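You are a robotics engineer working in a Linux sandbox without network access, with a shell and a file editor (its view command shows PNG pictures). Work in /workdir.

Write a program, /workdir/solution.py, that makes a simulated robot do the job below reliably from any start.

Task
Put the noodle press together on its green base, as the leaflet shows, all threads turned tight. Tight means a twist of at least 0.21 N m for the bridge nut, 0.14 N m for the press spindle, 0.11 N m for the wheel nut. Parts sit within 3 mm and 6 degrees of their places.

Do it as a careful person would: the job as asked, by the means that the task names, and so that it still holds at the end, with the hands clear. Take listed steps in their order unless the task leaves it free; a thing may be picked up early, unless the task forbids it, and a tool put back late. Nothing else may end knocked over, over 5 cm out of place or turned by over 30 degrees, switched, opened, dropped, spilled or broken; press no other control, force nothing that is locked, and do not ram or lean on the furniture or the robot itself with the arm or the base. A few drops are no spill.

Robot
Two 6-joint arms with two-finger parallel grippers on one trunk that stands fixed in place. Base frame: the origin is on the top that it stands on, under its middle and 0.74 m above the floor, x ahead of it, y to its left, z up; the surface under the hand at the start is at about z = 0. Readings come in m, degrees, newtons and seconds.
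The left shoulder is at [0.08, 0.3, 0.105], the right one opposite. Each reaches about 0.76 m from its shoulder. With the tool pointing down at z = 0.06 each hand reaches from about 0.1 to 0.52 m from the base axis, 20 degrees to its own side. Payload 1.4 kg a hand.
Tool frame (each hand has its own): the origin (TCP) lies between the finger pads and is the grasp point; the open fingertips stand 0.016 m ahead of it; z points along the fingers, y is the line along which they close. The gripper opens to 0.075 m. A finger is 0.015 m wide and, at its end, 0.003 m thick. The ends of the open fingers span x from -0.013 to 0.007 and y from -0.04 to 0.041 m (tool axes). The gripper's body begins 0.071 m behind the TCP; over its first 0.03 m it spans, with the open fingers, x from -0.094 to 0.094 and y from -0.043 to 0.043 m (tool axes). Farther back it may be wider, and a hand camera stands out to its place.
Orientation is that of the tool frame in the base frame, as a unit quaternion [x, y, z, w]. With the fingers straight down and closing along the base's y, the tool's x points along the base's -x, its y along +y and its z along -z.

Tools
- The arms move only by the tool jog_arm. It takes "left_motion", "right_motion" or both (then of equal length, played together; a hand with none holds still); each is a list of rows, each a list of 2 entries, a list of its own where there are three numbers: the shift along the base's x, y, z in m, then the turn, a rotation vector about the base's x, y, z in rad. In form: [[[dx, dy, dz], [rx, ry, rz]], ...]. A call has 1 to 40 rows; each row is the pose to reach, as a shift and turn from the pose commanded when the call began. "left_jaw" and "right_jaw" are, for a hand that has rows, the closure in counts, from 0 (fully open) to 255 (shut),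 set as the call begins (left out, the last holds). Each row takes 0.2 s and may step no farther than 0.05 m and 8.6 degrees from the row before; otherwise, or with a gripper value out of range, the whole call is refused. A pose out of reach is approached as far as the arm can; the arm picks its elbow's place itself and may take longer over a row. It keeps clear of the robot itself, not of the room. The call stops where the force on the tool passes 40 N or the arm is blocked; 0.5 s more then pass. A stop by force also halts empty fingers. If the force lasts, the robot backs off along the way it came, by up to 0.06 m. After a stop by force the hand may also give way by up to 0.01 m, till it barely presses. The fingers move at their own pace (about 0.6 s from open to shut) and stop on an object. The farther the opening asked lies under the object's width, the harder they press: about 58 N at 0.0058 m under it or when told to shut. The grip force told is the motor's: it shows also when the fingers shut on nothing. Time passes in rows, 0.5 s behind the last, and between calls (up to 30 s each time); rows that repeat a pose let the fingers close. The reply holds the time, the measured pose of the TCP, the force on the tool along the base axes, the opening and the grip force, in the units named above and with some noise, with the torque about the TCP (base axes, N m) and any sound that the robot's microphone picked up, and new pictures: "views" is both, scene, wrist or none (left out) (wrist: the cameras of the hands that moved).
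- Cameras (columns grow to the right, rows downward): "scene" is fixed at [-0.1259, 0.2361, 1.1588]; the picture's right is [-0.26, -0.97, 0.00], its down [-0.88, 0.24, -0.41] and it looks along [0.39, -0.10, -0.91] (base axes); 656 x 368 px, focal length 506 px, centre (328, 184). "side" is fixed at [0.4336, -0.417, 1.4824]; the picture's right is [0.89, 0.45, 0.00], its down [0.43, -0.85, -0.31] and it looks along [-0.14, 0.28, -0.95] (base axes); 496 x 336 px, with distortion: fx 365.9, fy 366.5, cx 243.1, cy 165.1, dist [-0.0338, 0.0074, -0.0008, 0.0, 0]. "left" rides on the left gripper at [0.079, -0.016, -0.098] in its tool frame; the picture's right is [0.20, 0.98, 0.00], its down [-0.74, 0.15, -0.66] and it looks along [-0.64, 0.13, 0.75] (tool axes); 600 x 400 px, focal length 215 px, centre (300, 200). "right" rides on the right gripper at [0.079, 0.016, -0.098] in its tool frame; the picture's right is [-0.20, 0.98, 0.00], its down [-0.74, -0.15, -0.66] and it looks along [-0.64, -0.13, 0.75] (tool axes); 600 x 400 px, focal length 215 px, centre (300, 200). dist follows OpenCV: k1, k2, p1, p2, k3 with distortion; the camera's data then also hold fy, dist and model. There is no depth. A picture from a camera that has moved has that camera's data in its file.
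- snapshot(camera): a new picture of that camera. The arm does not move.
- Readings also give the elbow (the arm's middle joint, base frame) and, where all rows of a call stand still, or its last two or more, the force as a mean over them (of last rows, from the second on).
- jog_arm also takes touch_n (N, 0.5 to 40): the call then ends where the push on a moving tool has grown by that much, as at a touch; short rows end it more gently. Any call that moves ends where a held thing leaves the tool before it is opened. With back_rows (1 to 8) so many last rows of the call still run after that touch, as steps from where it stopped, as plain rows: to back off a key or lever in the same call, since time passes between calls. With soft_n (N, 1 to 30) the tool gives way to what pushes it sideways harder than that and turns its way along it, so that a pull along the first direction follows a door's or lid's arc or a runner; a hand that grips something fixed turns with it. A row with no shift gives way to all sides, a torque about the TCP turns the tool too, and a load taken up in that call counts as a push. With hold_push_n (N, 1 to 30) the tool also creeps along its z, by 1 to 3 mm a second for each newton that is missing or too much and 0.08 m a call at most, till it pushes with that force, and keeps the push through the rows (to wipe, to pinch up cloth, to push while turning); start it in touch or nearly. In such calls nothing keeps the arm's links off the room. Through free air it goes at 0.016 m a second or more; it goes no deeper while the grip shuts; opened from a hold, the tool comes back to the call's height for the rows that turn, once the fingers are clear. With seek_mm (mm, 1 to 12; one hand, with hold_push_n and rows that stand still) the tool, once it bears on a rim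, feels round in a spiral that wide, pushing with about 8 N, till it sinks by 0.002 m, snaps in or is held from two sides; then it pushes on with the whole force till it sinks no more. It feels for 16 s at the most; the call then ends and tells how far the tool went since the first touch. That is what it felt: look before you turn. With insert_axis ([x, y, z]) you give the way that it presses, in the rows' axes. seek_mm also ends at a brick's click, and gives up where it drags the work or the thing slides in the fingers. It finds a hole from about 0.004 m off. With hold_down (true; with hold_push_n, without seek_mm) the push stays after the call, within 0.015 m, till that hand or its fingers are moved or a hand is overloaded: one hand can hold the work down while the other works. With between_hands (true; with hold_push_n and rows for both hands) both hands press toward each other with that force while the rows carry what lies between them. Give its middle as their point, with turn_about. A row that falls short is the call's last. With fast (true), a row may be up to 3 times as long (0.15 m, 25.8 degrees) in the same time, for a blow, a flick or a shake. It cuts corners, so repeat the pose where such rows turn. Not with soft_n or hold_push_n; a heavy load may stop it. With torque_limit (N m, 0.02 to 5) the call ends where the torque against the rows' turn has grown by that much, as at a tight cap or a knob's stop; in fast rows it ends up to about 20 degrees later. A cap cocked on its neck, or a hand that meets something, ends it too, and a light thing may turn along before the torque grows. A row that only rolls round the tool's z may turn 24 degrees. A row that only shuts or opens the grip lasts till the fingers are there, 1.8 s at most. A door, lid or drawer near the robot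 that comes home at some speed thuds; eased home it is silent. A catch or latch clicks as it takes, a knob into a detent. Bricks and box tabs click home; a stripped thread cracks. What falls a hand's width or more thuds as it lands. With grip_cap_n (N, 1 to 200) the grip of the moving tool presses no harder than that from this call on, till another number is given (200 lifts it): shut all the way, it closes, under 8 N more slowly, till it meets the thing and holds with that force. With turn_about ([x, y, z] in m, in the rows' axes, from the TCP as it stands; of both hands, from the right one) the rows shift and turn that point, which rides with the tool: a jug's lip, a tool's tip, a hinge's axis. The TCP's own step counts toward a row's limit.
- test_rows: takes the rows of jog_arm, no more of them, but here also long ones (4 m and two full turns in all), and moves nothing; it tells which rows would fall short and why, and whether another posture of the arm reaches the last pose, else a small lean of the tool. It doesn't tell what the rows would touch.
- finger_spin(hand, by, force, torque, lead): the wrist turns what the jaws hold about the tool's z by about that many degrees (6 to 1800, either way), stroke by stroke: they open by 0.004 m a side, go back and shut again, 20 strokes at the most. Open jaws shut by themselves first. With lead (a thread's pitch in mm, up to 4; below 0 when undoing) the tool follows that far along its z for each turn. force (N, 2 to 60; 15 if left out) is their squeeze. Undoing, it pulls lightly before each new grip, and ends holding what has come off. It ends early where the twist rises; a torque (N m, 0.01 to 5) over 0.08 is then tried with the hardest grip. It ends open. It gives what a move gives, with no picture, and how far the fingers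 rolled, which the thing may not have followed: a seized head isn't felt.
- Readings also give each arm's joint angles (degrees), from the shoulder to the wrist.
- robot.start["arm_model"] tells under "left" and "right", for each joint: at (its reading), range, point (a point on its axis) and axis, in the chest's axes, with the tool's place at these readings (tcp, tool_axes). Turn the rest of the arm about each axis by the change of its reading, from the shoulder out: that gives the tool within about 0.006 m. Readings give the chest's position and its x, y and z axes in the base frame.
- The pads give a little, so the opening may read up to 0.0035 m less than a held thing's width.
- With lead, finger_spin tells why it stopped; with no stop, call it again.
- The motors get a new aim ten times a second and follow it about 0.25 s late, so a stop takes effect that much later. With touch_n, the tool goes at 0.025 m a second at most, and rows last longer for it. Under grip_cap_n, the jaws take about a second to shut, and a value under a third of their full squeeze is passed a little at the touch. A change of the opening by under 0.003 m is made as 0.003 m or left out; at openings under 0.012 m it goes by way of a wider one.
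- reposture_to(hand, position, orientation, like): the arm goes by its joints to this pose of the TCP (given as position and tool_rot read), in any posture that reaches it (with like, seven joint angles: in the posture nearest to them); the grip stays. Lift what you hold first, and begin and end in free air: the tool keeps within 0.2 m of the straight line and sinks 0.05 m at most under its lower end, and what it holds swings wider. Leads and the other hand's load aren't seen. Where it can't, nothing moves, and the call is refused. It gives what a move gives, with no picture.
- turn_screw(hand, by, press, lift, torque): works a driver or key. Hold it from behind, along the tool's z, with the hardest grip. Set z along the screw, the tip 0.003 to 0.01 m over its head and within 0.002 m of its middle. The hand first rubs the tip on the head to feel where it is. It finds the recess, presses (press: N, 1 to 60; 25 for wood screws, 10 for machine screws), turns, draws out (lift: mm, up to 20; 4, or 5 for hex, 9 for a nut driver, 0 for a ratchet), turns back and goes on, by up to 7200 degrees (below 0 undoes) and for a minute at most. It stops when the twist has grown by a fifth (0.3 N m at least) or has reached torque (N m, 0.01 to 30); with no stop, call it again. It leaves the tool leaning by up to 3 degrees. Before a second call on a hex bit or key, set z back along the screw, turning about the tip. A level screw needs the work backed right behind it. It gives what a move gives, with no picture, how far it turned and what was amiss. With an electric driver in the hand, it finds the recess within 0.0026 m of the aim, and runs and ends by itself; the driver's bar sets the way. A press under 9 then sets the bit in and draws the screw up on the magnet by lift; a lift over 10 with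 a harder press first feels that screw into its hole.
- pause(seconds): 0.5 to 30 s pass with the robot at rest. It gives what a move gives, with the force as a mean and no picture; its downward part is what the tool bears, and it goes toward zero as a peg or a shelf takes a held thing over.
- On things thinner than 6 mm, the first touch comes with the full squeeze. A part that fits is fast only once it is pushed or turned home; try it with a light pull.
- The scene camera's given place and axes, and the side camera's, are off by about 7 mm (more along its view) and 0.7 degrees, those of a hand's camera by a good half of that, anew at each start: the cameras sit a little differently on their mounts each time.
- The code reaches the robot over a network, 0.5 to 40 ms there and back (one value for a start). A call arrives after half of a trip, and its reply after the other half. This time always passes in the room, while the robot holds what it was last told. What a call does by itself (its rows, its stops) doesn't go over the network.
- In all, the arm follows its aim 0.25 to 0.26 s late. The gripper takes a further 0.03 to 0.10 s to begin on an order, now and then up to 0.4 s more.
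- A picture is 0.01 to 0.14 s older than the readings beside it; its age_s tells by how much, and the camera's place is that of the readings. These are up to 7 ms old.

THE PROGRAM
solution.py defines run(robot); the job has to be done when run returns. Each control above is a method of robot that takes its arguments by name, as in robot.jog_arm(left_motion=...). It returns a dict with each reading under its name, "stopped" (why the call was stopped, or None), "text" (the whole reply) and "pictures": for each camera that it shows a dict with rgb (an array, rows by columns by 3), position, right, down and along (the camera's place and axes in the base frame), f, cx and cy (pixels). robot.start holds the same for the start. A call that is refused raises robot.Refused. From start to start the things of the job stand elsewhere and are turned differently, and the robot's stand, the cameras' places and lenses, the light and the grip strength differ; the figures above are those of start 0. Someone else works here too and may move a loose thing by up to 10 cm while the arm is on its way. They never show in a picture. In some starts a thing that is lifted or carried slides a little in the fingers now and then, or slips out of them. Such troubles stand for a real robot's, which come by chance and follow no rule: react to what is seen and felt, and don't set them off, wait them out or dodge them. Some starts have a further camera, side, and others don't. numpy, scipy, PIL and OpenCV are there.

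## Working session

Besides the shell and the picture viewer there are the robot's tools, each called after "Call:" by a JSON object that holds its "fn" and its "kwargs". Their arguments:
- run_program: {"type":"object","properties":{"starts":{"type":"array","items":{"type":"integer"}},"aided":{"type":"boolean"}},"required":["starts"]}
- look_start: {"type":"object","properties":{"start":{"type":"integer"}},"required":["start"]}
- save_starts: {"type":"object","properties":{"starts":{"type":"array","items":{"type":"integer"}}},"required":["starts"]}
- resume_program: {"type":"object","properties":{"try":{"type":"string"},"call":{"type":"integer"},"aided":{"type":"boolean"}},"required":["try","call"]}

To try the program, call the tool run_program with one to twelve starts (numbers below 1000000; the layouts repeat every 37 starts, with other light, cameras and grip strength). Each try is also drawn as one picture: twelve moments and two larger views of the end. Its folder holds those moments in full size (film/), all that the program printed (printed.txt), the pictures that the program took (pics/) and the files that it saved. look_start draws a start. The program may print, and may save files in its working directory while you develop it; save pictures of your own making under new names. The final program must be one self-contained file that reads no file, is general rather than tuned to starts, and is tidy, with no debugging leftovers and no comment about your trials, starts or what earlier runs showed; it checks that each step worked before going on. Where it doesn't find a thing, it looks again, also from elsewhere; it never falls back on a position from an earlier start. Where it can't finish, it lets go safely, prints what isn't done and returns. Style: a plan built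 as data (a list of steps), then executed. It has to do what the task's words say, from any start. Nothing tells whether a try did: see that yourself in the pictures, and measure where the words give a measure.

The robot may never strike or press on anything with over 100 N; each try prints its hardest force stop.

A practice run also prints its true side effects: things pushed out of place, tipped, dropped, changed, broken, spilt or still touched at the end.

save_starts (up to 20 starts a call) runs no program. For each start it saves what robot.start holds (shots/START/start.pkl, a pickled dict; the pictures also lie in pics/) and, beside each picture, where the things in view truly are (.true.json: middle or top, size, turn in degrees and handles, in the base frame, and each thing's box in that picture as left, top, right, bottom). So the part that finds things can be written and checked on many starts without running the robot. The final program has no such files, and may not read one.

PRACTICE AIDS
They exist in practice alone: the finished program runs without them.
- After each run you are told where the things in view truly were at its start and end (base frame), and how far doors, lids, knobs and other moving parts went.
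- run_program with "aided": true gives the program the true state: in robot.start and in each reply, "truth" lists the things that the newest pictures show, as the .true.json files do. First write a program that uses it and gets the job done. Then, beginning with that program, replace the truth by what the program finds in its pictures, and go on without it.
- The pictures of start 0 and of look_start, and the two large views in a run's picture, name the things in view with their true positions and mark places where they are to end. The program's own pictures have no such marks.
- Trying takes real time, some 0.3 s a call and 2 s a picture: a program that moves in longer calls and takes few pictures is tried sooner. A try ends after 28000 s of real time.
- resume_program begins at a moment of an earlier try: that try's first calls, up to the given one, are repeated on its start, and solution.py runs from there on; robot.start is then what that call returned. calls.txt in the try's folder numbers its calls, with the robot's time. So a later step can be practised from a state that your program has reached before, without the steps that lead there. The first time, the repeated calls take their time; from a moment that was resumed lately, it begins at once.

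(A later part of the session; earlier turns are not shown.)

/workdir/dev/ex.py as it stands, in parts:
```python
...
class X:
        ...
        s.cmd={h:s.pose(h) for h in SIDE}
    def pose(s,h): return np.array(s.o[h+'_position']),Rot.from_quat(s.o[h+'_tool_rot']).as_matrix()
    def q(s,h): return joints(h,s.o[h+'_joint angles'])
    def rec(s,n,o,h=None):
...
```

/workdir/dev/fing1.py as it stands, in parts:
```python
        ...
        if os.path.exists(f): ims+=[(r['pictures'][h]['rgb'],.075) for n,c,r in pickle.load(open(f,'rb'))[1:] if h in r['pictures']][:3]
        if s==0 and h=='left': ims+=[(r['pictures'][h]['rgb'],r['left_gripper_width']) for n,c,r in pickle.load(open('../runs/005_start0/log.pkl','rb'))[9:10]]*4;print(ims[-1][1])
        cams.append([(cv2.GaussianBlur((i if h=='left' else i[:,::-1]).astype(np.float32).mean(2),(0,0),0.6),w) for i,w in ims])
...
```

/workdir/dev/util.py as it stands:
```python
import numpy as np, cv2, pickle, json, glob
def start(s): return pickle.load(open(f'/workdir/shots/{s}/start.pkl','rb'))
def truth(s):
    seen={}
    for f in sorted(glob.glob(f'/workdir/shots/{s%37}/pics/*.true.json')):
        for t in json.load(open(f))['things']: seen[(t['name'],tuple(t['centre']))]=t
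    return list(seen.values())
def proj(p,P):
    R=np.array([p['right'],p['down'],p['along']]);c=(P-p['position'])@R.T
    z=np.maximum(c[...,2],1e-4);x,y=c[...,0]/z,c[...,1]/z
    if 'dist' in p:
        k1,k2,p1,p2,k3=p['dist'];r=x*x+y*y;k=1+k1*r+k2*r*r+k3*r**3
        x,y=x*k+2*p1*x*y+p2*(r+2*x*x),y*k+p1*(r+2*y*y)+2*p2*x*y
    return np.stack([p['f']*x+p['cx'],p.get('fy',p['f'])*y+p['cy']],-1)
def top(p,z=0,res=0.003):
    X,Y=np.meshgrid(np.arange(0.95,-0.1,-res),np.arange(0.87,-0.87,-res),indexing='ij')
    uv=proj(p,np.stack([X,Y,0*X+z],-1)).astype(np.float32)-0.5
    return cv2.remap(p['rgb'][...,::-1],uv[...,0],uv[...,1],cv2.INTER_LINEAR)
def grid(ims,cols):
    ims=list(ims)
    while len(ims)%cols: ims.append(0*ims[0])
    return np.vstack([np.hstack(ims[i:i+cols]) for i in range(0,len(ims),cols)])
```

```bash
mkdir -p /workdir/src; cd /workdir/src; cat > 00_head.py <<'E'
"""Assembles the noodle press on its green base.

The hand cameras find the parts and, from the same pictures, calibrate the arms.  Each step
of PLAN is then planned (hand, grip, way), carried out and checked by sight and by feel.
"""
from collections import namedtuple
from dataclasses import dataclass

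import cv2
import numpy as np
from scipy.linalg import cho_factor, cho_solve
from scipy.ndimage import gaussian_filter1d
from scipy.spatial.transform import Rotation

MM = 0.001
DEG = np.pi / 180
UP = np.array([0.0, 0.0, 1.0])


E
cat > 10_geom.py <<'E'
# ---------------------------------------------------------------- poses (4 x 4, may be stacked)

def turn(axis, angle):
    """Pose that turns about the x, y or z axis (0, 1, 2)."""
    angle = np.asarray(angle, float)
    i, j = (axis + 1) % 3, (axis + 2) % 3
    pose = np.zeros(angle.shape + (4, 4))
    pose[..., axis, axis] = pose[..., 3, 3] = 1
    pose[..., i, i] = pose[..., j, j] = np.cos(angle)
    pose[..., j, i] = np.sin(angle)
    pose[..., i, j] = -pose[..., j, i]
    return pose


def shift(x=0.0, y=0.0, z=0.0):
    offset = np.stack(np.broadcast_arrays(x, y, z), -1)
    pose = np.zeros(offset.shape[:-1] + (4, 4)) + np.eye(4)
    pose[..., :3, 3] = offset
    return pose


def make_pose(position, rotation):
    pose = shift(*position)
    pose[:3, :3] = rotation
    return pose


def inverse(pose):
    out = pose.copy()
    out[..., :3, :3] = np.swapaxes(pose[..., :3, :3], -1, -2)
    out[..., :3, 3:] = -out[..., :3, :3] @ pose[..., :3, 3:]
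    return out


def carry(pose, points):
    """Points (n x 3) of the pose's frame in its parent's frame."""
    return points @ np.swapaxes(pose[..., :3, :3], -1, -2) + pose[..., None, :3, 3]


def nudged(pose, step):
    """The pose shifted by step[:3] and turned about its origin by step[3:] (parent's axes)."""
    return make_pose(pose[:3, 3] + step[:3], Rotation.from_rotvec(step[3:]).as_matrix() @ pose[:3, :3])


def step_between(start, end):
    spin = Rotation.from_matrix(end[..., :3, :3] @ np.swapaxes(start[..., :3, :3], -1, -2))
    return np.concatenate([end[..., :3, 3] - start[..., :3, 3], spin.as_rotvec()], -1)


def twists(axes, origin):
    """Columns: motion (at the base's origin) of shifts along and turns about three axes."""
    out = np.zeros((6, 6))
    out[:3, :3] = out[3:, 3:] = axes
    out[:3, 3:] = np.cross(origin, axes.T).T
    return out


def length(vectors):
    return np.sqrt((vectors * vectors).sum(-1))


def unit(vectors):
    return vectors / np.maximum(length(vectors), 1e-12)[..., None]


def yaw_of(pose):
    return np.arctan2(pose[..., 1, 0], pose[..., 0, 0])


def wrap(angle, period=2 * np.pi):
    return (angle + period / 2) % period - period / 2


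def ramp(value, zero, one):
    return np.clip((value - zero) / (one - zero), 0, 1)


# ---------------------------------------------------------------- arm kinematics

SIDE = {"left": 1.0, "right": -1.0}
OTHER = {"left": "right", "right": "left"}
JOINT_LOW = np.array([-148, -88, 2, -88, -88, -118]) * DEG
JOINT_HIGH = np.array([148, 118, 175, 88, 88, 118]) * DEG
JOINT_AXES = (2, 1, 1, 1, 2, 0)
SHOULDER, UPPER_ARM, FOREARM, WRIST = 0.02, 0.264, (0.245, 0.06), 0.074
FLANGE = shift(0.1663, 0, -0.044) @ turn(1, np.pi / 2)
FULL_OPENING = 0.075


def arm_root(hand):
    return np.array([0.06, 0.3 * SIDE[hand], 0.105])


def link_poses(hand, q):
    """Poses of the six links and of the tool."""
    links = [shift(*arm_root(hand)) @ turn(2, q[..., 0])]
    links.append(links[-1] @ shift(SHOULDER) @ turn(1, q[..., 1]))
    links.append(links[-1] @ shift(z=UPPER_ARM) @ turn(1, q[..., 2] - np.pi / 2))
    links.append(links[-1] @ shift(FOREARM[0], 0, FOREARM[1]) @ turn(1, q[..., 3]))
    links.append(links[-1] @ shift(WRIST) @ turn(2, q[..., 4]))
    links.append(links[-1] @ turn(0, q[..., 5]))
    return links + [links[-1] @ FLANGE]


def tool_pose(hand, q):
    return link_poses(hand, q)[-1]


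def joint_twists(links):
    axes = np.array([link[:3, axis] for link, axis in zip(links, JOINT_AXES)])
    points = np.array([link[:3, 3] for link in links[:6]])
    return np.c_[np.cross(points, axes), axes].T


def solve_joints(hand, tool):
    """Joint angles for tool poses, and how far they stay from the arm's limits (rad)."""
    wrist = tool @ inverse(FLANGE)
    at = wrist[..., :3, 3] - arm_root(hand)
    swing = np.arctan2(at[..., 1], at[..., 0])
    local = turn(2, -swing) @ wrist
    pitch = np.arctan2(-local[..., 2, 0], local[..., 0, 0])
    out = np.hypot(at[..., 0], at[..., 1]) - SHOULDER - WRIST * np.cos(pitch)
    high = at[..., 2] + WRIST * np.sin(pitch)
    fore = np.hypot(*FOREARM)
    bend = np.arccos(np.clip((out**2 + high**2 - UPPER_ARM**2 - fore**2) / (2 * UPPER_ARM * fore), -1, 1))
    shoulder = np.arctan2(out, high) - np.arctan2(fore * np.sin(bend), UPPER_ARM + fore * np.cos(bend))
    elbow = bend + np.arctan2(FOREARM[1], FOREARM[0])
    q = np.stack([swing, shoulder, elbow, pitch + np.pi / 2 - shoulder - elbow,
                  np.arcsin(np.clip(local[..., 1, 0], -1, 1)),
                  np.arctan2(-local[..., 1, 2], local[..., 1, 1])], -1)
    return q, np.minimum(np.minimum(q - JOINT_LOW, JOINT_HIGH - q).min(-1), bend - 16 * DEG)


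def read_joints(hand, reply):
    """Joint angles from a reply, sharpened by its finer reading of the tool's position."""
    told, side = reply[hand + "_joint angles"], SIDE[hand]
    q = np.array([-side * told[0], told[1], told[3], told[4], side * (told[5] - 90), -side * told[6]]) * DEG
    links = link_poses(hand, q)
    pose = make_pose(reply[hand + "_position"], Rotation.from_quat(reply[hand + "_tool_rot"]).as_matrix())
    weight = 1 / np.repeat([0.12 * MM, 0.05 * DEG], 3)
    slope = weight[:, None] * np.linalg.solve(twists(np.eye(3), pose[:3, 3]), joint_twists(links))
    return q + np.linalg.solve(slope.T @ slope + np.eye(6) / (0.035 * DEG) ** 2,
                               slope.T @ (weight * step_between(links[-1], pose)))


E
cat > 20_shapes.py <<'E'
# ---------------------------------------------------------------- the things

Piece = namedtuple("Piece", "colour x half radius low high bevel bore")


def tube(colour, radius, low, high, bevel=0.8, bore=0.0, x=0.0):
    """A round piece about the z axis; sizes in mm."""
    return Piece(colour, x * MM, None, radius * MM, low * MM, high * MM, bevel * MM, bore * MM)


def slab(colour, half_x, half_y, low, high, bevel=0.8):
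    return Piece(colour, 0.0, (half_x * MM, half_y * MM), 0.0, low * MM, high * MM, bevel * MM, 0.0)


ROD_X = 80.0
SHAPES = {
    "base": [slab("green", 110, 70, 0, 12, 2), tube("green", 56, 10, 16),
             tube("steel", 5, 12, 205, 1.5, x=ROD_X), tube("steel", 5, 12, 205, 1.5, x=-ROD_X)],
    "drip pan": [tube("steel", 51, 0, 17, bore=49)],
    "noodle sieve": [tube("steel", 47, 0, 26, bore=45)],
    "short pillar": [tube("dark", 11.5, 0, 55)],
    "tall pillar": [tube("dark", 11.5, 0, 100)],
    "barrel yoke": [slab("green", 97, 15, 0, 10), tube("green", 33, 0, 10, bore=21), tube("green", 31, 8, 16)],
    "noodle die": [tube("brass", 27, 0, 14)],
    "dough barrel": [tube("brass", 23, 0, 12), tube("brass", 24.5, 10, 58), tube("brass", 26, 56, 60)],
    "wooden plunger": [tube("wood", 20, 0, 79)],
    "thrust pad": [tube("brass", 10, 0, 18)],
    "press bridge": [slab("green", 97, 15, 0, 14), tube("brass", 12, 12, 24)],
    "bridge nut": [tube("brass", 14, 0, 20, 1.5)],
    "press spindle": [tube("steel", 6, 0, 27), tube("steel", 13, 25, 47), tube("steel", 7, 45, 59),
                      tube("steel", 3, 57, 71)],
    "hand wheel": [tube("red", 44, 0, 12, 2, bore=36)],
    "wheel nut": [tube("dark", 12, 0, 16, 1.5)],
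    "wooden block": [tube("wood", 28, 0, 40)],
}

# Outline of the left gripper as its camera sees it (tool frame, mm; the right one is its mirror
# image).  The key tells which way a line slides as the jaws open.
GRIPPER_OUTLINE = {
    1: [[(-27.9, 20.6, -70.2), (7.4, 22.4, -69.55), (8.2, 21.5, -50.6), (8.3, 6.2, -15.1), (7.8, 1.6, 13.0)],
        [(6.9, -0.4, 13.5), (-5.9, -1.2, 9.7), (-50.0, 1.2, -42.2)],
        [(8.1, -24.0, -65.1), (7.7, -34.0, -65.2)], [(4.0, -35.5, -65.8), (-8.0, -35.5, -65.8)]],
    -1: [[(7.8, -1.6, 13.0), (8.3, -6.2, -15.1), (8.3, -23.3, -56.1), (8.3, -23.3, -63.7), (-24.0, -23.1, -63.8)],
         [(-50.0, -1.2, -42.2), (-5.9, 1.2, 9.7), (6.9, 0.4, 13.5)]],
    0: [[(0.6, -3.0, -71.55), (0.8, -26.0, -71.6)]],
}
# Convex blocks of the gripper that hide things from its camera: (slide, corners).
FINGER = np.array([(8.3, 23.3, -70), (8.3, 23.3, -53), (8, 1.6, 13.5), (7, 0, 13.5), (-6, -1, 10), (-70, 0, -66),
                   (8.3, 0, -70), (-70, 23, -70)])
GRIPPER_BLOCKS = [(1, FINGER), (-1, FINGER * [1, -1, 1]),
                  (1, np.array([(x, y, z) for x in (-25, 8.3) for y in (-35.5, 23) for z in (-72, -65)])),
                  (0, np.array([(x, y, z) for x in (-80, 0.8) for y in (-42, 42) for z in (-105, -71.5)]))]


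def on_gripper(hand, points, slide, opening):
    """Points of the tables above in the tool's frame."""
    return (np.asarray(points) * MM + [0, slide * opening / 2, 0]) * [1, SIDE[hand], 1]


def gripper_contour(hand, opening):
    """Points on the gripper's outline and the outline's direction there."""
    points, tangents = [], []
    for slide, lines in GRIPPER_OUTLINE.items():
        for line in lines:
            corners = on_gripper(hand, line, slide, opening)
            for a, b in zip(corners, corners[1:]):
                for share in np.linspace(0.15, 0.85, int(np.clip(length(b - a) / 0.003, 4, 12))):
                    points.append(a + share * (b - a))
                    tangents.append(unit(b - a) * SIDE[hand])
    return np.array(points), np.array(tangents)


def piece_contour(piece, eye, spacing):
    """Points on a piece's outline as seen from the eye, and the surface normals there."""
    bevel, centre = piece.bevel, np.array([piece.x, 0, 0])
    if piece.half:
        rim, outward = [], []
        for axis in (0, 1):
            along = piece.half[1 - axis] - 2 * bevel
            for sign in (1, -1):
                side = np.zeros((int(np.clip(2 * along / spacing, 3, 30)), 3))
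                outward.append(side + sign * np.eye(3)[axis])
                side[:, axis] = sign * (piece.half[axis] - bevel)
                side[:, 1 - axis] = np.linspace(-along, along, len(side) + 2)[1:-1]
                rim.append(side)
        rim, outward = np.vstack(rim), np.vstack(outward)
    else:
        angles = np.linspace(0, 2 * np.pi, int(np.clip(2 * np.pi * piece.radius / spacing, 12, 64)), endpoint=False)
        outward = np.c_[np.cos(angles), np.sin(angles), 0 * angles]
        rim = centre + outward * (piece.radius - bevel)
    points, normals = [], []
    for height, face in ((piece.high - bevel, UP), (piece.low + bevel, -UP)):
        core = rim + height * UP
        sideways, upward = ((eye - core) * outward).sum(1), (eye - core) @ face
        on = sideways * upward < 0
        points.append(core[on])
        normals.append(unit(np.abs(upward[on, None]) * outward[on] + np.abs(sideways[on, None]) * face))
    away = length((eye - centre)[:2])
    if not piece.half and away > 1.1 * piece.radius:
        count = int(np.clip((piece.high - piece.low) * away / length(eye - centre) / spacing, 1, 30))
        heights = np.linspace(piece.low + bevel, piece.high - bevel, 2 * count + 1)[1::2]
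        for sign in (1, -1):
            angle = np.arctan2(eye[1], eye[0] - piece.x) + sign * np.arccos(piece.radius / away)
            normal = np.array([np.cos(angle), np.sin(angle), 0])
            points.append(centre + normal * (piece.radius - bevel) + heights[:, None] * UP)
            normals.append(np.tile(normal, (count, 1)))
    normals = np.vstack(normals)
    return np.vstack(points) + bevel * normals, normals


def piece_hides(piece, eye, points):
    """Which points lie in or behind the piece, seen from the eye."""
    rays = points - eye
    rays = np.where(np.abs(rays) < 1e-9, 1e-9, rays)
    bounds = [(2, piece.low, piece.high)]
    if piece.half:
        bounds += [(axis, -piece.half[axis], piece.half[axis]) for axis in (0, 1)]
        enter, leave = np.zeros(len(rays)), np.ones(len(rays))
    else:
        start = eye[:2] - [piece.x, 0]
        a, b = (rays[:, :2] ** 2).sum(1), rays[:, :2] @ start
        root = np.sqrt(np.maximum(b * b - a * (start @ start - piece.radius**2), 0))
        enter, leave = np.maximum((-b - root) / a, 0), np.minimum((-b + root) / a, 1)
    for axis, low, high in bounds:
        first, second = (low - eye[axis]) / rays[:, axis], (high - eye[axis]) / rays[:, axis]
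        enter = np.maximum(enter, np.minimum(first, second))
        leave = np.minimum(leave, np.maximum(first, second))
    return enter < leave


def ball_row(start, end, radius, count):
    return np.c_[np.linspace(start, end, count), np.linspace(*np.broadcast_to(radius, 2), count)] * MM


# The robot as balls (x, y, z, radius), by link.
LINK_BALLS = {
    1: ball_row((0, 0, 40), (0, 0, 264), (42, 52), 6),
    2: np.vstack([ball_row((20, 0, 50), (245, 0, 60), (42, 40), 7)]),
    3: np.vstack([ball_row((35, 0, 35), (74, 0, 70), 38, 3), ball_row((74, 0, 35), (74, 0, 0), 36, 2)]),
}
PALM_BALLS = np.vstack([ball_row((-44, 0, -135), (-44, 0, -108), 36, 2)]
                       + [ball_row((x, -30, -84), (x, 30, -84), 15, 4) for x in (-80, -57, -33, -10)])
CAMERA_BALLS = np.vstack([ball_row((-10, -6, -125), (70, -16, -108), 8, 8), [[0.084, -0.017, -0.104, 0.017]]])
FINGER_BALLS = np.vstack([ball_row((4, 2, 11), (4, 3, -16), (4, 4.5), 5), ball_row((-5, 2, 9), (-21, 3, -14), (4, 5), 5),
                          ball_row((1, 6, -27), (-3, 11, -60), (7, 13), 4),
                          ball_row((-28, 6, -26), (-56, 11, -62), (7, 12), 4),
                          ball_row((-9, 3, -13), (-28, 11, -60), (5, 13), 4)])
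MAST_BALLS = np.vstack([ball_row((0, 0, 15), (0, 0, 70), (55, 45), 2), ball_row((0, 0, 120), (-40, 0, 600), (45, 110), 7)])


def hand_balls(hand, opening):
    """The gripper and its camera as balls in the tool's frame; the fingers come last."""
    finger = FINGER_BALLS + [0, opening / 2, 0, 0]
    return np.vstack([PALM_BALLS, CAMERA_BALLS * [1, SIDE[hand], 1, 1], finger, finger * [1, -1, 1, 1]])


def place_balls(pose, balls):
    centres = carry(pose, balls[:, :3])
    return np.concatenate([centres, np.broadcast_to(balls[:, 3:], centres.shape[:-1] + (1,))], -1)


def arm_balls(links):
    return np.concatenate([place_balls(links[i], balls) for i, balls in LINK_BALLS.items()], -2)


def foot_balls(hand):
    x, y, _ = arm_root(hand) / MM
    return ball_row((x, y, 20), (x + 15, y, 105), 52, 3)


E
cat > 30_vision.py <<'E'
# ---------------------------------------------------------------- pictures

def camera_mount(hand):
    side = SIDE[hand]
    axes = np.array([[0.203 * side, 0.9792, 0.0005], [-0.738, 0.153 * side, -0.657], [-0.6434, 0.133 * side, 0.754]])
    return make_pose([0.0787, -0.0162 * side, -0.0977], Rotation.from_matrix(axes.T).as_matrix())


def sample(image, pixels, mode=cv2.INTER_LINEAR):
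    """Values of an image at an array (n x m x 2) of picture coordinates."""
    pixels = (pixels - 0.5).astype(np.float32)
    return cv2.remap(image, pixels[..., 0], pixels[..., 1], mode, borderMode=cv2.BORDER_REPLICATE)


def likeness(colour, rgb):
    """How much (0 to 1) colours look like a material; the table is about (1, 1, 1)."""
    red, green, blue = rgb[..., 0], rgb[..., 1], rgb[..., 2]
    warmth, verdure = (red - blue) / (red + 0.1), (green - red) / (green + 0.1)
    if colour == "green":
        return ramp(verdure, 0.14, 0.26) * ramp((green - blue) / (green + 0.1), 0.0, 0.08)
    if colour == "steel":
        return np.ones_like(red)
    if colour == "dark":
        return ramp(np.maximum(red, green), 0.62, 0.42) * ramp(warmth, 0.35, 0.2) * ramp(verdure, 0.24, 0.14)
    hue = (green - blue) / np.maximum(red - blue, 0.02)
    if colour == "red":
        return ramp(warmth, 0.25, 0.42) * ramp(hue, 0.3, 0.18)
    if colour == "wood":
        return ramp(warmth, 0.2, 0.34) * ramp(hue, 0.2, 0.32) * ramp(hue, 0.68, 0.56)
    return ramp(warmth, 0.25, 0.45) * ramp(hue, 0.46, 0.6)


class View:
    """One picture, with what the arms read when it was taken."""

    def __init__(self, camera, picture, stances):
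        self.camera, self.stances = camera, stances
        self.raw = np.asarray(picture["rgb"])
        self.focal = np.array([picture["f"], picture.get("fy", picture["f"])])
        self.centre = np.array([picture["cx"], picture["cy"]])
        self.bulge = picture["dist"][:2] if "dist" in picture else (0.0, 0.0)
        self.size = np.array(self.raw.shape[1::-1])
        self.rgb = self.open = None

    def develop(self, white):
        self.rgb = self.raw.astype(np.float32) / np.float32(white)

    def project(self, points):
        """Picture coordinates of points in the camera's frame."""
        flat = np.clip(points[..., :2] / np.maximum(points[..., 2:], 0.005), -20, 20)
        square = np.minimum((flat * flat).sum(-1, keepdims=True), 1.5)
        return flat * (1 + square * (self.bulge[0] + square * self.bulge[1])) * self.focal + self.centre

    def rays(self, pixels):
        flat = (pixels - self.centre) / self.focal
        square = (flat * flat).sum(-1, keepdims=True)
        flat = flat / (1 + square * (self.bulge[0] + square * self.bulge[1]))
        return unit(np.concatenate([flat, np.ones_like(square)], -1))

    def mask_gripper(self, mount):
        """Notes which pixels show the room, not the camera's own gripper."""
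        hidden = np.zeros(self.raw.shape[:2], np.uint8)
        if mount is not None:
            for slide, corners in GRIPPER_BLOCKS:
                points = on_gripper(self.camera, corners, slide, self.stances[self.camera].opening)
                pixels = self.project(carry(inverse(mount), points))
                cv2.fillConvexPoly(hidden, cv2.convexHull(pixels.astype(np.int32)), 1)
        hidden[[0, -1]] = hidden[:, [0, -1]] = 1
        self.open = cv2.distanceTransform(1 - hidden, cv2.DIST_L2, 3)

    def is_open(self, pixels, margin=3.0):
        column, row = np.moveaxis(np.clip(pixels, 0, self.size - 1).astype(int), -1, 0)
        return self.open[row, column] > margin

    def edge_scores(self, pixels, normals, colours, reach):
        """Along each normal: the offsets, how well an outline fits at each, and the contrast."""
        offsets = np.arange(-reach - 3, reach + 3.1, 0.5)
        line = pixels[:, None] + normals[:, None] * offsets[:, None]
        aside = normals[:, None, ::-1] * [0.8, -0.8]
        rgb = (sample(self.rgb, line - aside) + sample(self.rgb, line) + sample(self.rgb, line + aside)) / 3
        contrast = 2 * length(gaussian_filter1d(rgb, 1.2, axis=1, order=1))[:, 6:-6]
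        score = contrast / (contrast + 0.1)
        for colour in set(colours) - {"steel"}:
            rows = colours == colour
            if colour == "gripper":
                grey = rgb[rows].mean(-1)
                score[rows] *= grey[:, 9:-3] > grey[:, 3:-9]
            else:
                like = likeness(colour, rgb[rows])
                score[rows] *= np.maximum(like[:, 3:-9], like[:, 1:-11]) * (1 - 0.9 * like[:, 11:-1])
        return offsets[6:-6], score, contrast


# ---------------------------------------------------------------- what is believed, and how surely

class Belief:
    """A joint Gaussian over named blocks of unknowns."""

    def __init__(self):
        self.index, self.mean, self.cov = {}, np.zeros(0), np.zeros((0, 0))

    def __getitem__(self, key):
        return self.mean[self.index[key]]

    def put(self, key, spread, slope=None):
        """(Re)starts a block at zero: slope times the present errors, plus noise of its own."""
        noise = np.diag(np.square(spread)) if np.ndim(spread) == 1 else spread
        count = len(self.mean)
        slope = np.zeros((len(noise), count)) if slope is None else slope
        shared = slope @ self.cov
        self.cov = np.block([[self.cov, shared.T], [shared, shared @ slope.T + noise]])
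        self.mean = np.r_[self.mean, np.zeros(len(noise))]
        self.index[key] = np.arange(count, len(self.mean))
        self.drop()

    def drop(self, *keys):
        for key in keys:
            self.index.pop(key, None)
        kept = np.sort(np.concatenate(list(self.index.values())))
        self.mean, self.cov = self.mean[kept], self.cov[np.ix_(kept, kept)]
        self.index = {key: np.searchsorted(kept, rows) for key, rows in self.index.items()}


@dataclass(eq=False)
class Stance:
    """One resting posture of an arm."""
    hand: str
    q: np.ndarray
    opening: float


@dataclass(eq=False)
class Thing:
    """A thing whose pose is its anchor, in the base frame or its holder's, plus a believed error."""
    kind: str
    anchor: np.ndarray
    holder: str = None
    fitted: bool = False


Match = namedtuple("Match", "view thing points normals targets weights expected detail")

LINK_MASSES = {1: (1.3, (0, 0, 0.13)), 2: (0.9, (0.12, 0, 0.055)), 3: (0.45, (0.06, 0, 0.05)),
               4: (0.4, (0, 0, 0)), 5: (0.6, (0.07, 0, 0))}
ARM_SPREAD = np.r_[np.full(6, 1.0 * DEG), np.full(3, 3 * MM), np.full(3, 3 * DEG), np.full(4, 0.003)]
MOUNT_SPREAD = np.r_[2.7 * MM, 2.7 * MM, 4.7 * MM, np.full(3, 0.25 * DEG)]
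STANCE_SPREAD = np.full(6, 0.15 * DEG)


def gravity_torques(links):
    axes = joint_twists(links)
    torques = np.zeros(6)
    for i, (mass, centre) in LINK_MASSES.items():
        point = carry(links[i], np.array([centre]))[0]
        torques[:i + 1] -= 9.81 * mass * (axes[2] + np.cross(axes[3:].T, point)[:, 2])[:i + 1]
    return torques


class World:
    """The things, the arms' errors and the cameras' mounts, all estimated together from outlines."""

    def __init__(self):
        self.belief, self.things, self.stances = Belief(), [], {}
        self.mounts = {hand: camera_mount(hand) for hand in SIDE}
        self.white = {}
        for hand in SIDE:
            self.belief.put(("arm", hand), ARM_SPREAD)
            self.belief.put(("mount", hand), MOUNT_SPREAD)

    def note(self, reply, keep=False):
        """Takes in the arms' readings; keep lets earlier views still be fitted."""
        for hand in SIDE:
            new, old = Stance(hand, read_joints(hand, reply), reply[hand + "_gripper_width"]), self.stances.get(hand)
            slope, kept = np.zeros((6, len(self.belief.mean))), 0.0
            if old:
                kept = 0.98 * np.exp(-length(new.q - old.q) / 0.5)
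                slope[:, self.belief.index[old]] = kept * np.eye(6)
            error = slope @ self.belief.mean
            self.belief.put(new, STANCE_SPREAD * np.sqrt(1 - kept**2), slope)
            self.belief.mean[self.belief.index[new]] = error
            self.stances = {**self.stances, hand: new}
        if not keep:
            self.belief.drop(*[key for key in self.belief.index
                               if isinstance(key, Stance) and key is not self.stances[key.hand]])

    def add(self, kind, pose, spread):
        thing = Thing(kind, pose)
        self.things.append(thing)
        self.belief.put(thing, spread)
        return thing

    def remove(self, thing):
        self.things.remove(thing)
        self.belief.drop(thing)

    # Each of the next methods gives a pose and how it moves with the unknowns (6 x n).

    def arm_at(self, hand, q):
        """Where the tool truly is when the joints read q."""
        error, columns = self.belief["arm", hand], self.belief.index["arm", hand]
        load = gravity_torques(link_poses(hand, q))[1:5]
        links = link_poses(hand, q + error[:6] + np.r_[0, error[12:16] * load, 0])
        pose, axes = links[-1] @ nudged(np.eye(4), error[6:12]), joint_twists(links)
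        slope = np.zeros((6, len(self.belief.mean)))
        slope[:, columns] = np.c_[axes, twists(pose[:3, :3], pose[:3, 3]), axes[:, 1:5] * load]
        return pose, slope

    def tool_at(self, stance):
        pose, slope = self.arm_at(stance.hand, stance.q + self.belief[stance])
        slope[:, self.belief.index[stance]] = slope[:, self.belief.index["arm", stance.hand][:6]]
        return pose, slope

    def camera_at(self, view):
        pose, slope = self.frame_at(view.stances.get(view.camera))
        pose = pose @ self.mount(view.camera)
        slope[:, self.belief.index["mount", view.camera]] = twists(pose[:3, :3], pose[:3, 3])
        return pose, slope

    def thing_at(self, thing, stances=None):
        frame, slope = self.frame_at((stances or self.stances).get(thing.holder))
        pose = frame @ self.local(thing)
        slope[:, self.belief.index[thing]] = twists(frame[:3, :3], pose[:3, 3])
        return pose, slope

    def frame_at(self, stance):
        return self.tool_at(stance) if stance else (np.eye(4), np.zeros((6, len(self.belief.mean))))

    def mount(self, camera):
        return self.mounts[camera] @ nudged(np.eye(4), self.belief["mount", camera])

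    def local(self, thing):
        return nudged(thing.anchor, self.belief[thing])

    def pose(self, thing):
        return self.thing_at(thing)[0] if thing.holder else self.local(thing)

    def tool(self, hand):
        return self.tool_at(self.stances[hand])[0]

    def view(self, camera, picture):
        """Prepares a picture: its colours are scaled so that the table is white."""
        if camera not in self.mounts:
            axes = np.array([picture["right"], picture["down"], picture["along"]]).T
            self.mounts[camera] = make_pose(picture["position"], Rotation.from_matrix(axes).as_matrix())
            self.belief.put(("mount", camera), 1.8 * MOUNT_SPREAD)
        view = View(camera, picture, self.stances)
        view.mask_gripper(self.mount(camera) if camera in SIDE else None)
        pose = self.camera_at(view)[0]
        pixels = np.mgrid[4:view.size[0]:8, 4:view.size[1]:8].reshape(2, -1).T
        rays = view.rays(pixels) @ pose[:3, :3].T
        spots = pose[:3, 3] - rays * pose[2, 3] / np.minimum(rays[:, 2:], -1e-3)
        rgb = cv2.blur(view.raw, (3, 3))[pixels[:, 1], pixels[:, 0]].astype(float)
        plain = (rgb.min(1) > 0.72 * rgb.max(1)) & (rgb[:, 1] < 1.12 * rgb[:, 0]) & (rgb.max(1) < 248) & (rgb.min(1) > 60)
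        table = rgb[plain & view.is_open(pixels, 12) & (length(spots[:, :2] - [0.33, 0]) < 0.6)]
        if len(table) > 100 or camera not in self.white:
            self.white[camera] = np.median(table if len(table) else rgb, 0)
        view.develop(self.white[camera])
        return view

    def outlines(self, view, things):
        """For each thing the points of its outline that the view should show."""
        camera = self.camera_at(view)[0]
        eye = camera[:3, 3]
        poses = {thing: self.thing_at(thing, view.stances)[0] for thing in {*self.things, *things}}
        eyes = {thing: carry(inverse(pose), eye[None])[0] for thing, pose in poses.items()}
        rows = []
        for number, thing in enumerate(things):
            pixel = max(length(eyes[thing]), 0.05) / view.focal[0]
            for which, piece in enumerate(SHAPES[thing.kind]):
                points, normals = piece_contour(piece, eyes[thing], 3 * pixel)
                placed = carry(poses[thing], points)
                beside = placed + normals @ poses[thing][:3, :3].T * 1.5 * length(placed - eye)[:, None] / view.focal[0]
                rows.append(np.c_[points, placed, beside, normals, np.tile([number, which], (len(points), 1))])
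        rows = np.vstack(rows)
        seen = carry(inverse(camera), rows[:, 3:6])
        rows = rows[(seen[:, 2] > 0.02) & view.is_open(view.project(seen))]
        for thing, pose in poses.items():
            local = carry(inverse(pose), rows[:, 6:9])
            rows = rows[~np.any([piece_hides(piece, eyes[thing], local) for piece in SHAPES[thing.kind]], 0)]
        rows = rows[~self.robot_hides(view, eye, rows[:, 3:6])]
        pixels = view.project(carry(inverse(camera), rows[:, 3:6]))
        normals = unit(view.project(carry(inverse(camera), rows[:, 6:9])) - pixels)
        tangents = np.cross(rows[:, 6:9] - rows[:, 3:6], rows[:, 3:6] - eye)
        across = unit(view.project(carry(inverse(camera), rows[:, 3:6] + 1e-4 * unit(tangents))) - pixels)[:, ::-1] * [1, -1]
        normals = across * np.sign((across * normals).sum(1, keepdims=True))
        return {thing: (rows[own, :3], pixels[own], normals[own], rows[own, 13].astype(int), rows[own, 9:12])
                for number, thing in enumerate(things) for own in [rows[:, 12] == number] if own.sum() >= 5}

    def robot_hides(self, view, eye, points):
        balls = [MAST_BALLS[:3]]
        for hand, stance in view.stances.items():
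            balls += [foot_balls(hand), arm_balls(link_poses(hand, stance.q))]
            if hand != view.camera:
                balls.append(place_balls(self.tool_at(stance)[0], hand_balls(hand, stance.opening)))
        balls = np.vstack(balls)
        centres, distance = balls[:, :3] - eye, length(points - eye)
        along = unit(points - eye) @ centres.T
        return ((along > 0) & (along < distance[:, None]) & (length(centres) ** 2 - along**2 < balls[:, 3] ** 2)).any(1)

    def pixel_slopes(self, view, camera, points, normals):
        """How far points (base frame) move along picture normals for a motion against the camera."""
        seen = carry(inverse(camera), points)
        depth, scaled = np.maximum(seen[:, 2:], 0.005), normals * view.focal
        pull = np.c_[scaled / depth, -(scaled * seen[:, :2]).sum(1, keepdims=True) / depth**2] @ camera[:3, :3].T
        return view.project(seen), np.c_[pull, np.cross(points, pull)]

    def match(self, view, thing, outline, least_reach=0.0):
        """Finds the outline in the picture: first as a whole, then point by point."""
        points, pixels, normals, pieces, detail = outline
        (camera, camera_slope), (pose, slope) = self.camera_at(view), self.thing_at(thing, view.stances)
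        middle = np.tile(carry(pose, points).mean(0), (2, 1))
        moves = self.pixel_slopes(view, camera, middle, np.eye(2))[1] @ (slope - camera_slope)
        doubt = moves @ self.belief.cov @ moves.T + np.eye(2) * (0.7**2 + (least_reach / 3) ** 2)
        reach = int(np.clip(3 * np.sqrt(np.linalg.eigvalsh(doubt)[1]), 2, 30))
        colours = np.array([piece.colour for piece in SHAPES[thing.kind]])[pieces]
        offsets, score, contrast = view.edge_scores(pixels, normals, colours, reach + 4)
        shifts = np.mgrid[-reach:reach + 1, -reach:reach + 1].reshape(2, -1).T
        shifts = shifts[length(shifts) <= reach]
        columns = np.rint(2 * (shifts @ normals.T - offsets[0])).astype(int)
        total = score[np.arange(len(score)), columns].mean(1)
        best = shifts[np.argmax(total - 0.012 * (shifts @ np.linalg.inv(doubt) * shifts).sum(1))]
        found, weights = nearest_edges(offsets, score, contrast, normals @ best, 1.5 + 0.08 * reach)
        return Match(view, thing, points, normals, (pixels * normals).sum(1) + found, weights, len(points), (pieces, detail))

    def misfit(self, match, camera=None):
        """A match's distances (px) from the believed outline, and their slopes."""
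        camera, camera_slope = camera or self.camera_at(match.view)
        pose, slope = (self.thing_at(match.thing, match.view.stances) if match.thing
                       else self.tool_at(match.view.stances[match.view.camera]))
        pixels, pull = self.pixel_slopes(match.view, camera, carry(pose, match.points), match.normals)
        return (pixels * match.normals).sum(1) - match.targets, pull, slope - camera_slope

    def adjust(self, prior, matches, softness):
        """Sets the belief to the prior (mean, information) improved by the matches."""
        for width in (3 * softness, 1.5 * softness, softness):
            information, push = prior[1].copy(), prior[1] @ (self.belief.mean - prior[0])
            cameras = {view: self.camera_at(view) for view in {match.view for match in matches}}
            for match in matches:
                miss, pull, slope = self.misfit(match, cameras[match.view])
                weights = match.weights / (1 + (miss / width) ** 2) ** 2 / 0.35**2
                # A whole outline may be seen a little shifted or swollen.
                terms = np.c_[pull, miss, match.normals, np.ones(len(miss))]
                sums = terms.T @ (terms * weights[:, None])
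                sums = sums[:7, :7] - sums[:7, 7:] @ np.linalg.solve(sums[7:, 7:] + np.eye(3) / 0.15**2, sums[7:, :7])
                used = np.flatnonzero(np.abs(slope).sum(0))
                information[np.ix_(used, used)] += slope[:, used].T @ sums[:6, :6] @ slope[:, used]
                push += slope.T @ sums[:6, 6]
            factor = cho_factor(information)
            self.belief.mean = self.belief.mean - cho_solve(factor, push)
        self.belief.cov = cho_solve(factor, np.eye(len(push)))

    def prior(self):
        return self.belief.mean.copy(), cho_solve(cho_factor(self.belief.cov), np.eye(len(self.belief.mean)))

    def support(self, match):
        """The share of an outline that was found where it is now believed to be."""
        return float(((np.abs(self.misfit(match)[0]) < 1.0) & (match.weights > 0)).mean())

    def fit(self, views, rounds=3, prior=None, least_reach=0.0):
        """Improves the belief by the outlines in the views; returns the matches."""
        prior = prior or self.prior()
        for left in range(rounds)[::-1]:
            matches = [self.match(view, thing, outline, least_reach * left / rounds)
                       for view in views for thing, outline in self.outlines(view, self.things).items()]
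            good = [match for match in matches
                    if ((match.weights > 0).mean() if left else self.support(match)) > 0.4]
            self.adjust(prior, good, 1.0 + 1.5 * left)
        return matches

    def fit_mount(self, views):
        """Finds how a hand's camera sits on its gripper from the gripper's outline."""
        hand, prior = views[0].camera, self.prior()
        points, tangents = gripper_contour(hand, views[0].stances[hand].opening)

        def outline():
            seen = inverse(self.mount(hand))
            pixels = views[0].project(carry(seen, points))
            return pixels, unit(views[0].project(carry(seen, points + 1e-4 * tangents)) - pixels)[:, ::-1] * [-1, 1]

        trials = np.mgrid[-10:10.1:1, -10:10.1:1, -16:16.1:1.6].reshape(3, -1).T * MM
        pixels = views[0].project(carry(inverse(self.mounts[hand]), points) - trials[:, None])
        shade = cv2.GaussianBlur(np.mean([np.log(view.rgb.mean(2) + 0.1) for view in views], 0), (0, 0), 2)
        rise = (sample(np.dstack(np.gradient(shade)[::-1]), pixels) * outline()[1]).sum(2)
        self.belief.mean[self.belief.index["mount", hand][:3]] = trials[np.clip(rise, -0.02, 0.06).mean(1).argmax()]
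        for reach in (4, 3, 2):
            pixels, normals = outline()
            scores = [view.edge_scores(pixels, normals, np.full(len(points), "gripper"), reach) for view in views]
            offsets, score, contrast = (np.mean(values, 0) for values in zip(*scores))
            found, weights = nearest_edges(offsets, score, contrast, np.zeros(len(points)), reach)
            self.adjust(prior, [Match(views[0], None, points, normals, (pixels * normals).sum(1) + found, weights, 0, None)],
                        reach / 3)
        for view in views:
            view.mask_gripper(self.mount(hand))


def nearest_edges(offsets, score, contrast, expected, width):
    """For each row the best edge near the expected offset, and its weight (0: none)."""
    peak = np.zeros(score.shape, bool)
    peak[:, 1:-1] = (contrast[:, 1:-1] > contrast[:, :-2]) & (contrast[:, 1:-1] >= contrast[:, 2:])
    merit = score * peak * np.exp(-0.5 * ((offsets - expected[:, None]) / width) ** 2)
    rows, best = np.arange(len(score)), np.clip(merit.argmax(1), 1, len(offsets) - 2)
    before, at, after = (contrast[rows, best + i] for i in (-1, 0, 1))
    fine = np.clip(0.25 * (before - after) / np.minimum(before - 2 * at + after, -1e-9), -0.5, 0.5)
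    return offsets[best] + fine, np.where(merit[rows, best] > 0.15, ramp(score[rows, best], 0.25, 0.7), 0)


E
cat > ../dev/build.sh <<'E'
#!/bin/bash
cd /workdir; cat src/[0-9]*.py > dev/lib.py
E
chmod +x ../dev/build.sh; ../dev/build.sh; cd ../dev; cat > col.py <<'E'
import sys
from lib import *
from util import grid,pickle
o=[]
for s,k in [(0,1),(2,0),(5,2),(7,1),(8,3),(11,1)]:
    L=pickle.load(open(f'../runs/006_start{s}/log.pkl','rb'));w=World()
    r=[r for n,c,r in L[1:] if 'left' in r['pictures']][k];w.note(r)
    for h in (['left'] if s in(2,8,7) else ['right']):
        v=w.view(h,r['pictures'][h]);i=np.clip(v.rgb[...,::-1]*180,0,255).astype(np.uint8);b=cv2.GaussianBlur(v.rgb,(0,0),.7)
        m=sum(likeness(c,b)[...,None]*np.array(k) for c,k in dict(green=(0,255,0),dark=(255,0,0),red=(0,0,255),wood=(200,0,200),brass=(0,200,200)).items())*(v.open>0)[...,None]
        o+=[i,np.clip(m,0,255).astype(np.uint8)]
cv2.imwrite('../v/a.jpg',cv2.resize(grid(o,4),None,fx=.8,fy=.8))
E
python3 col.py
```

```text
(no output)
```

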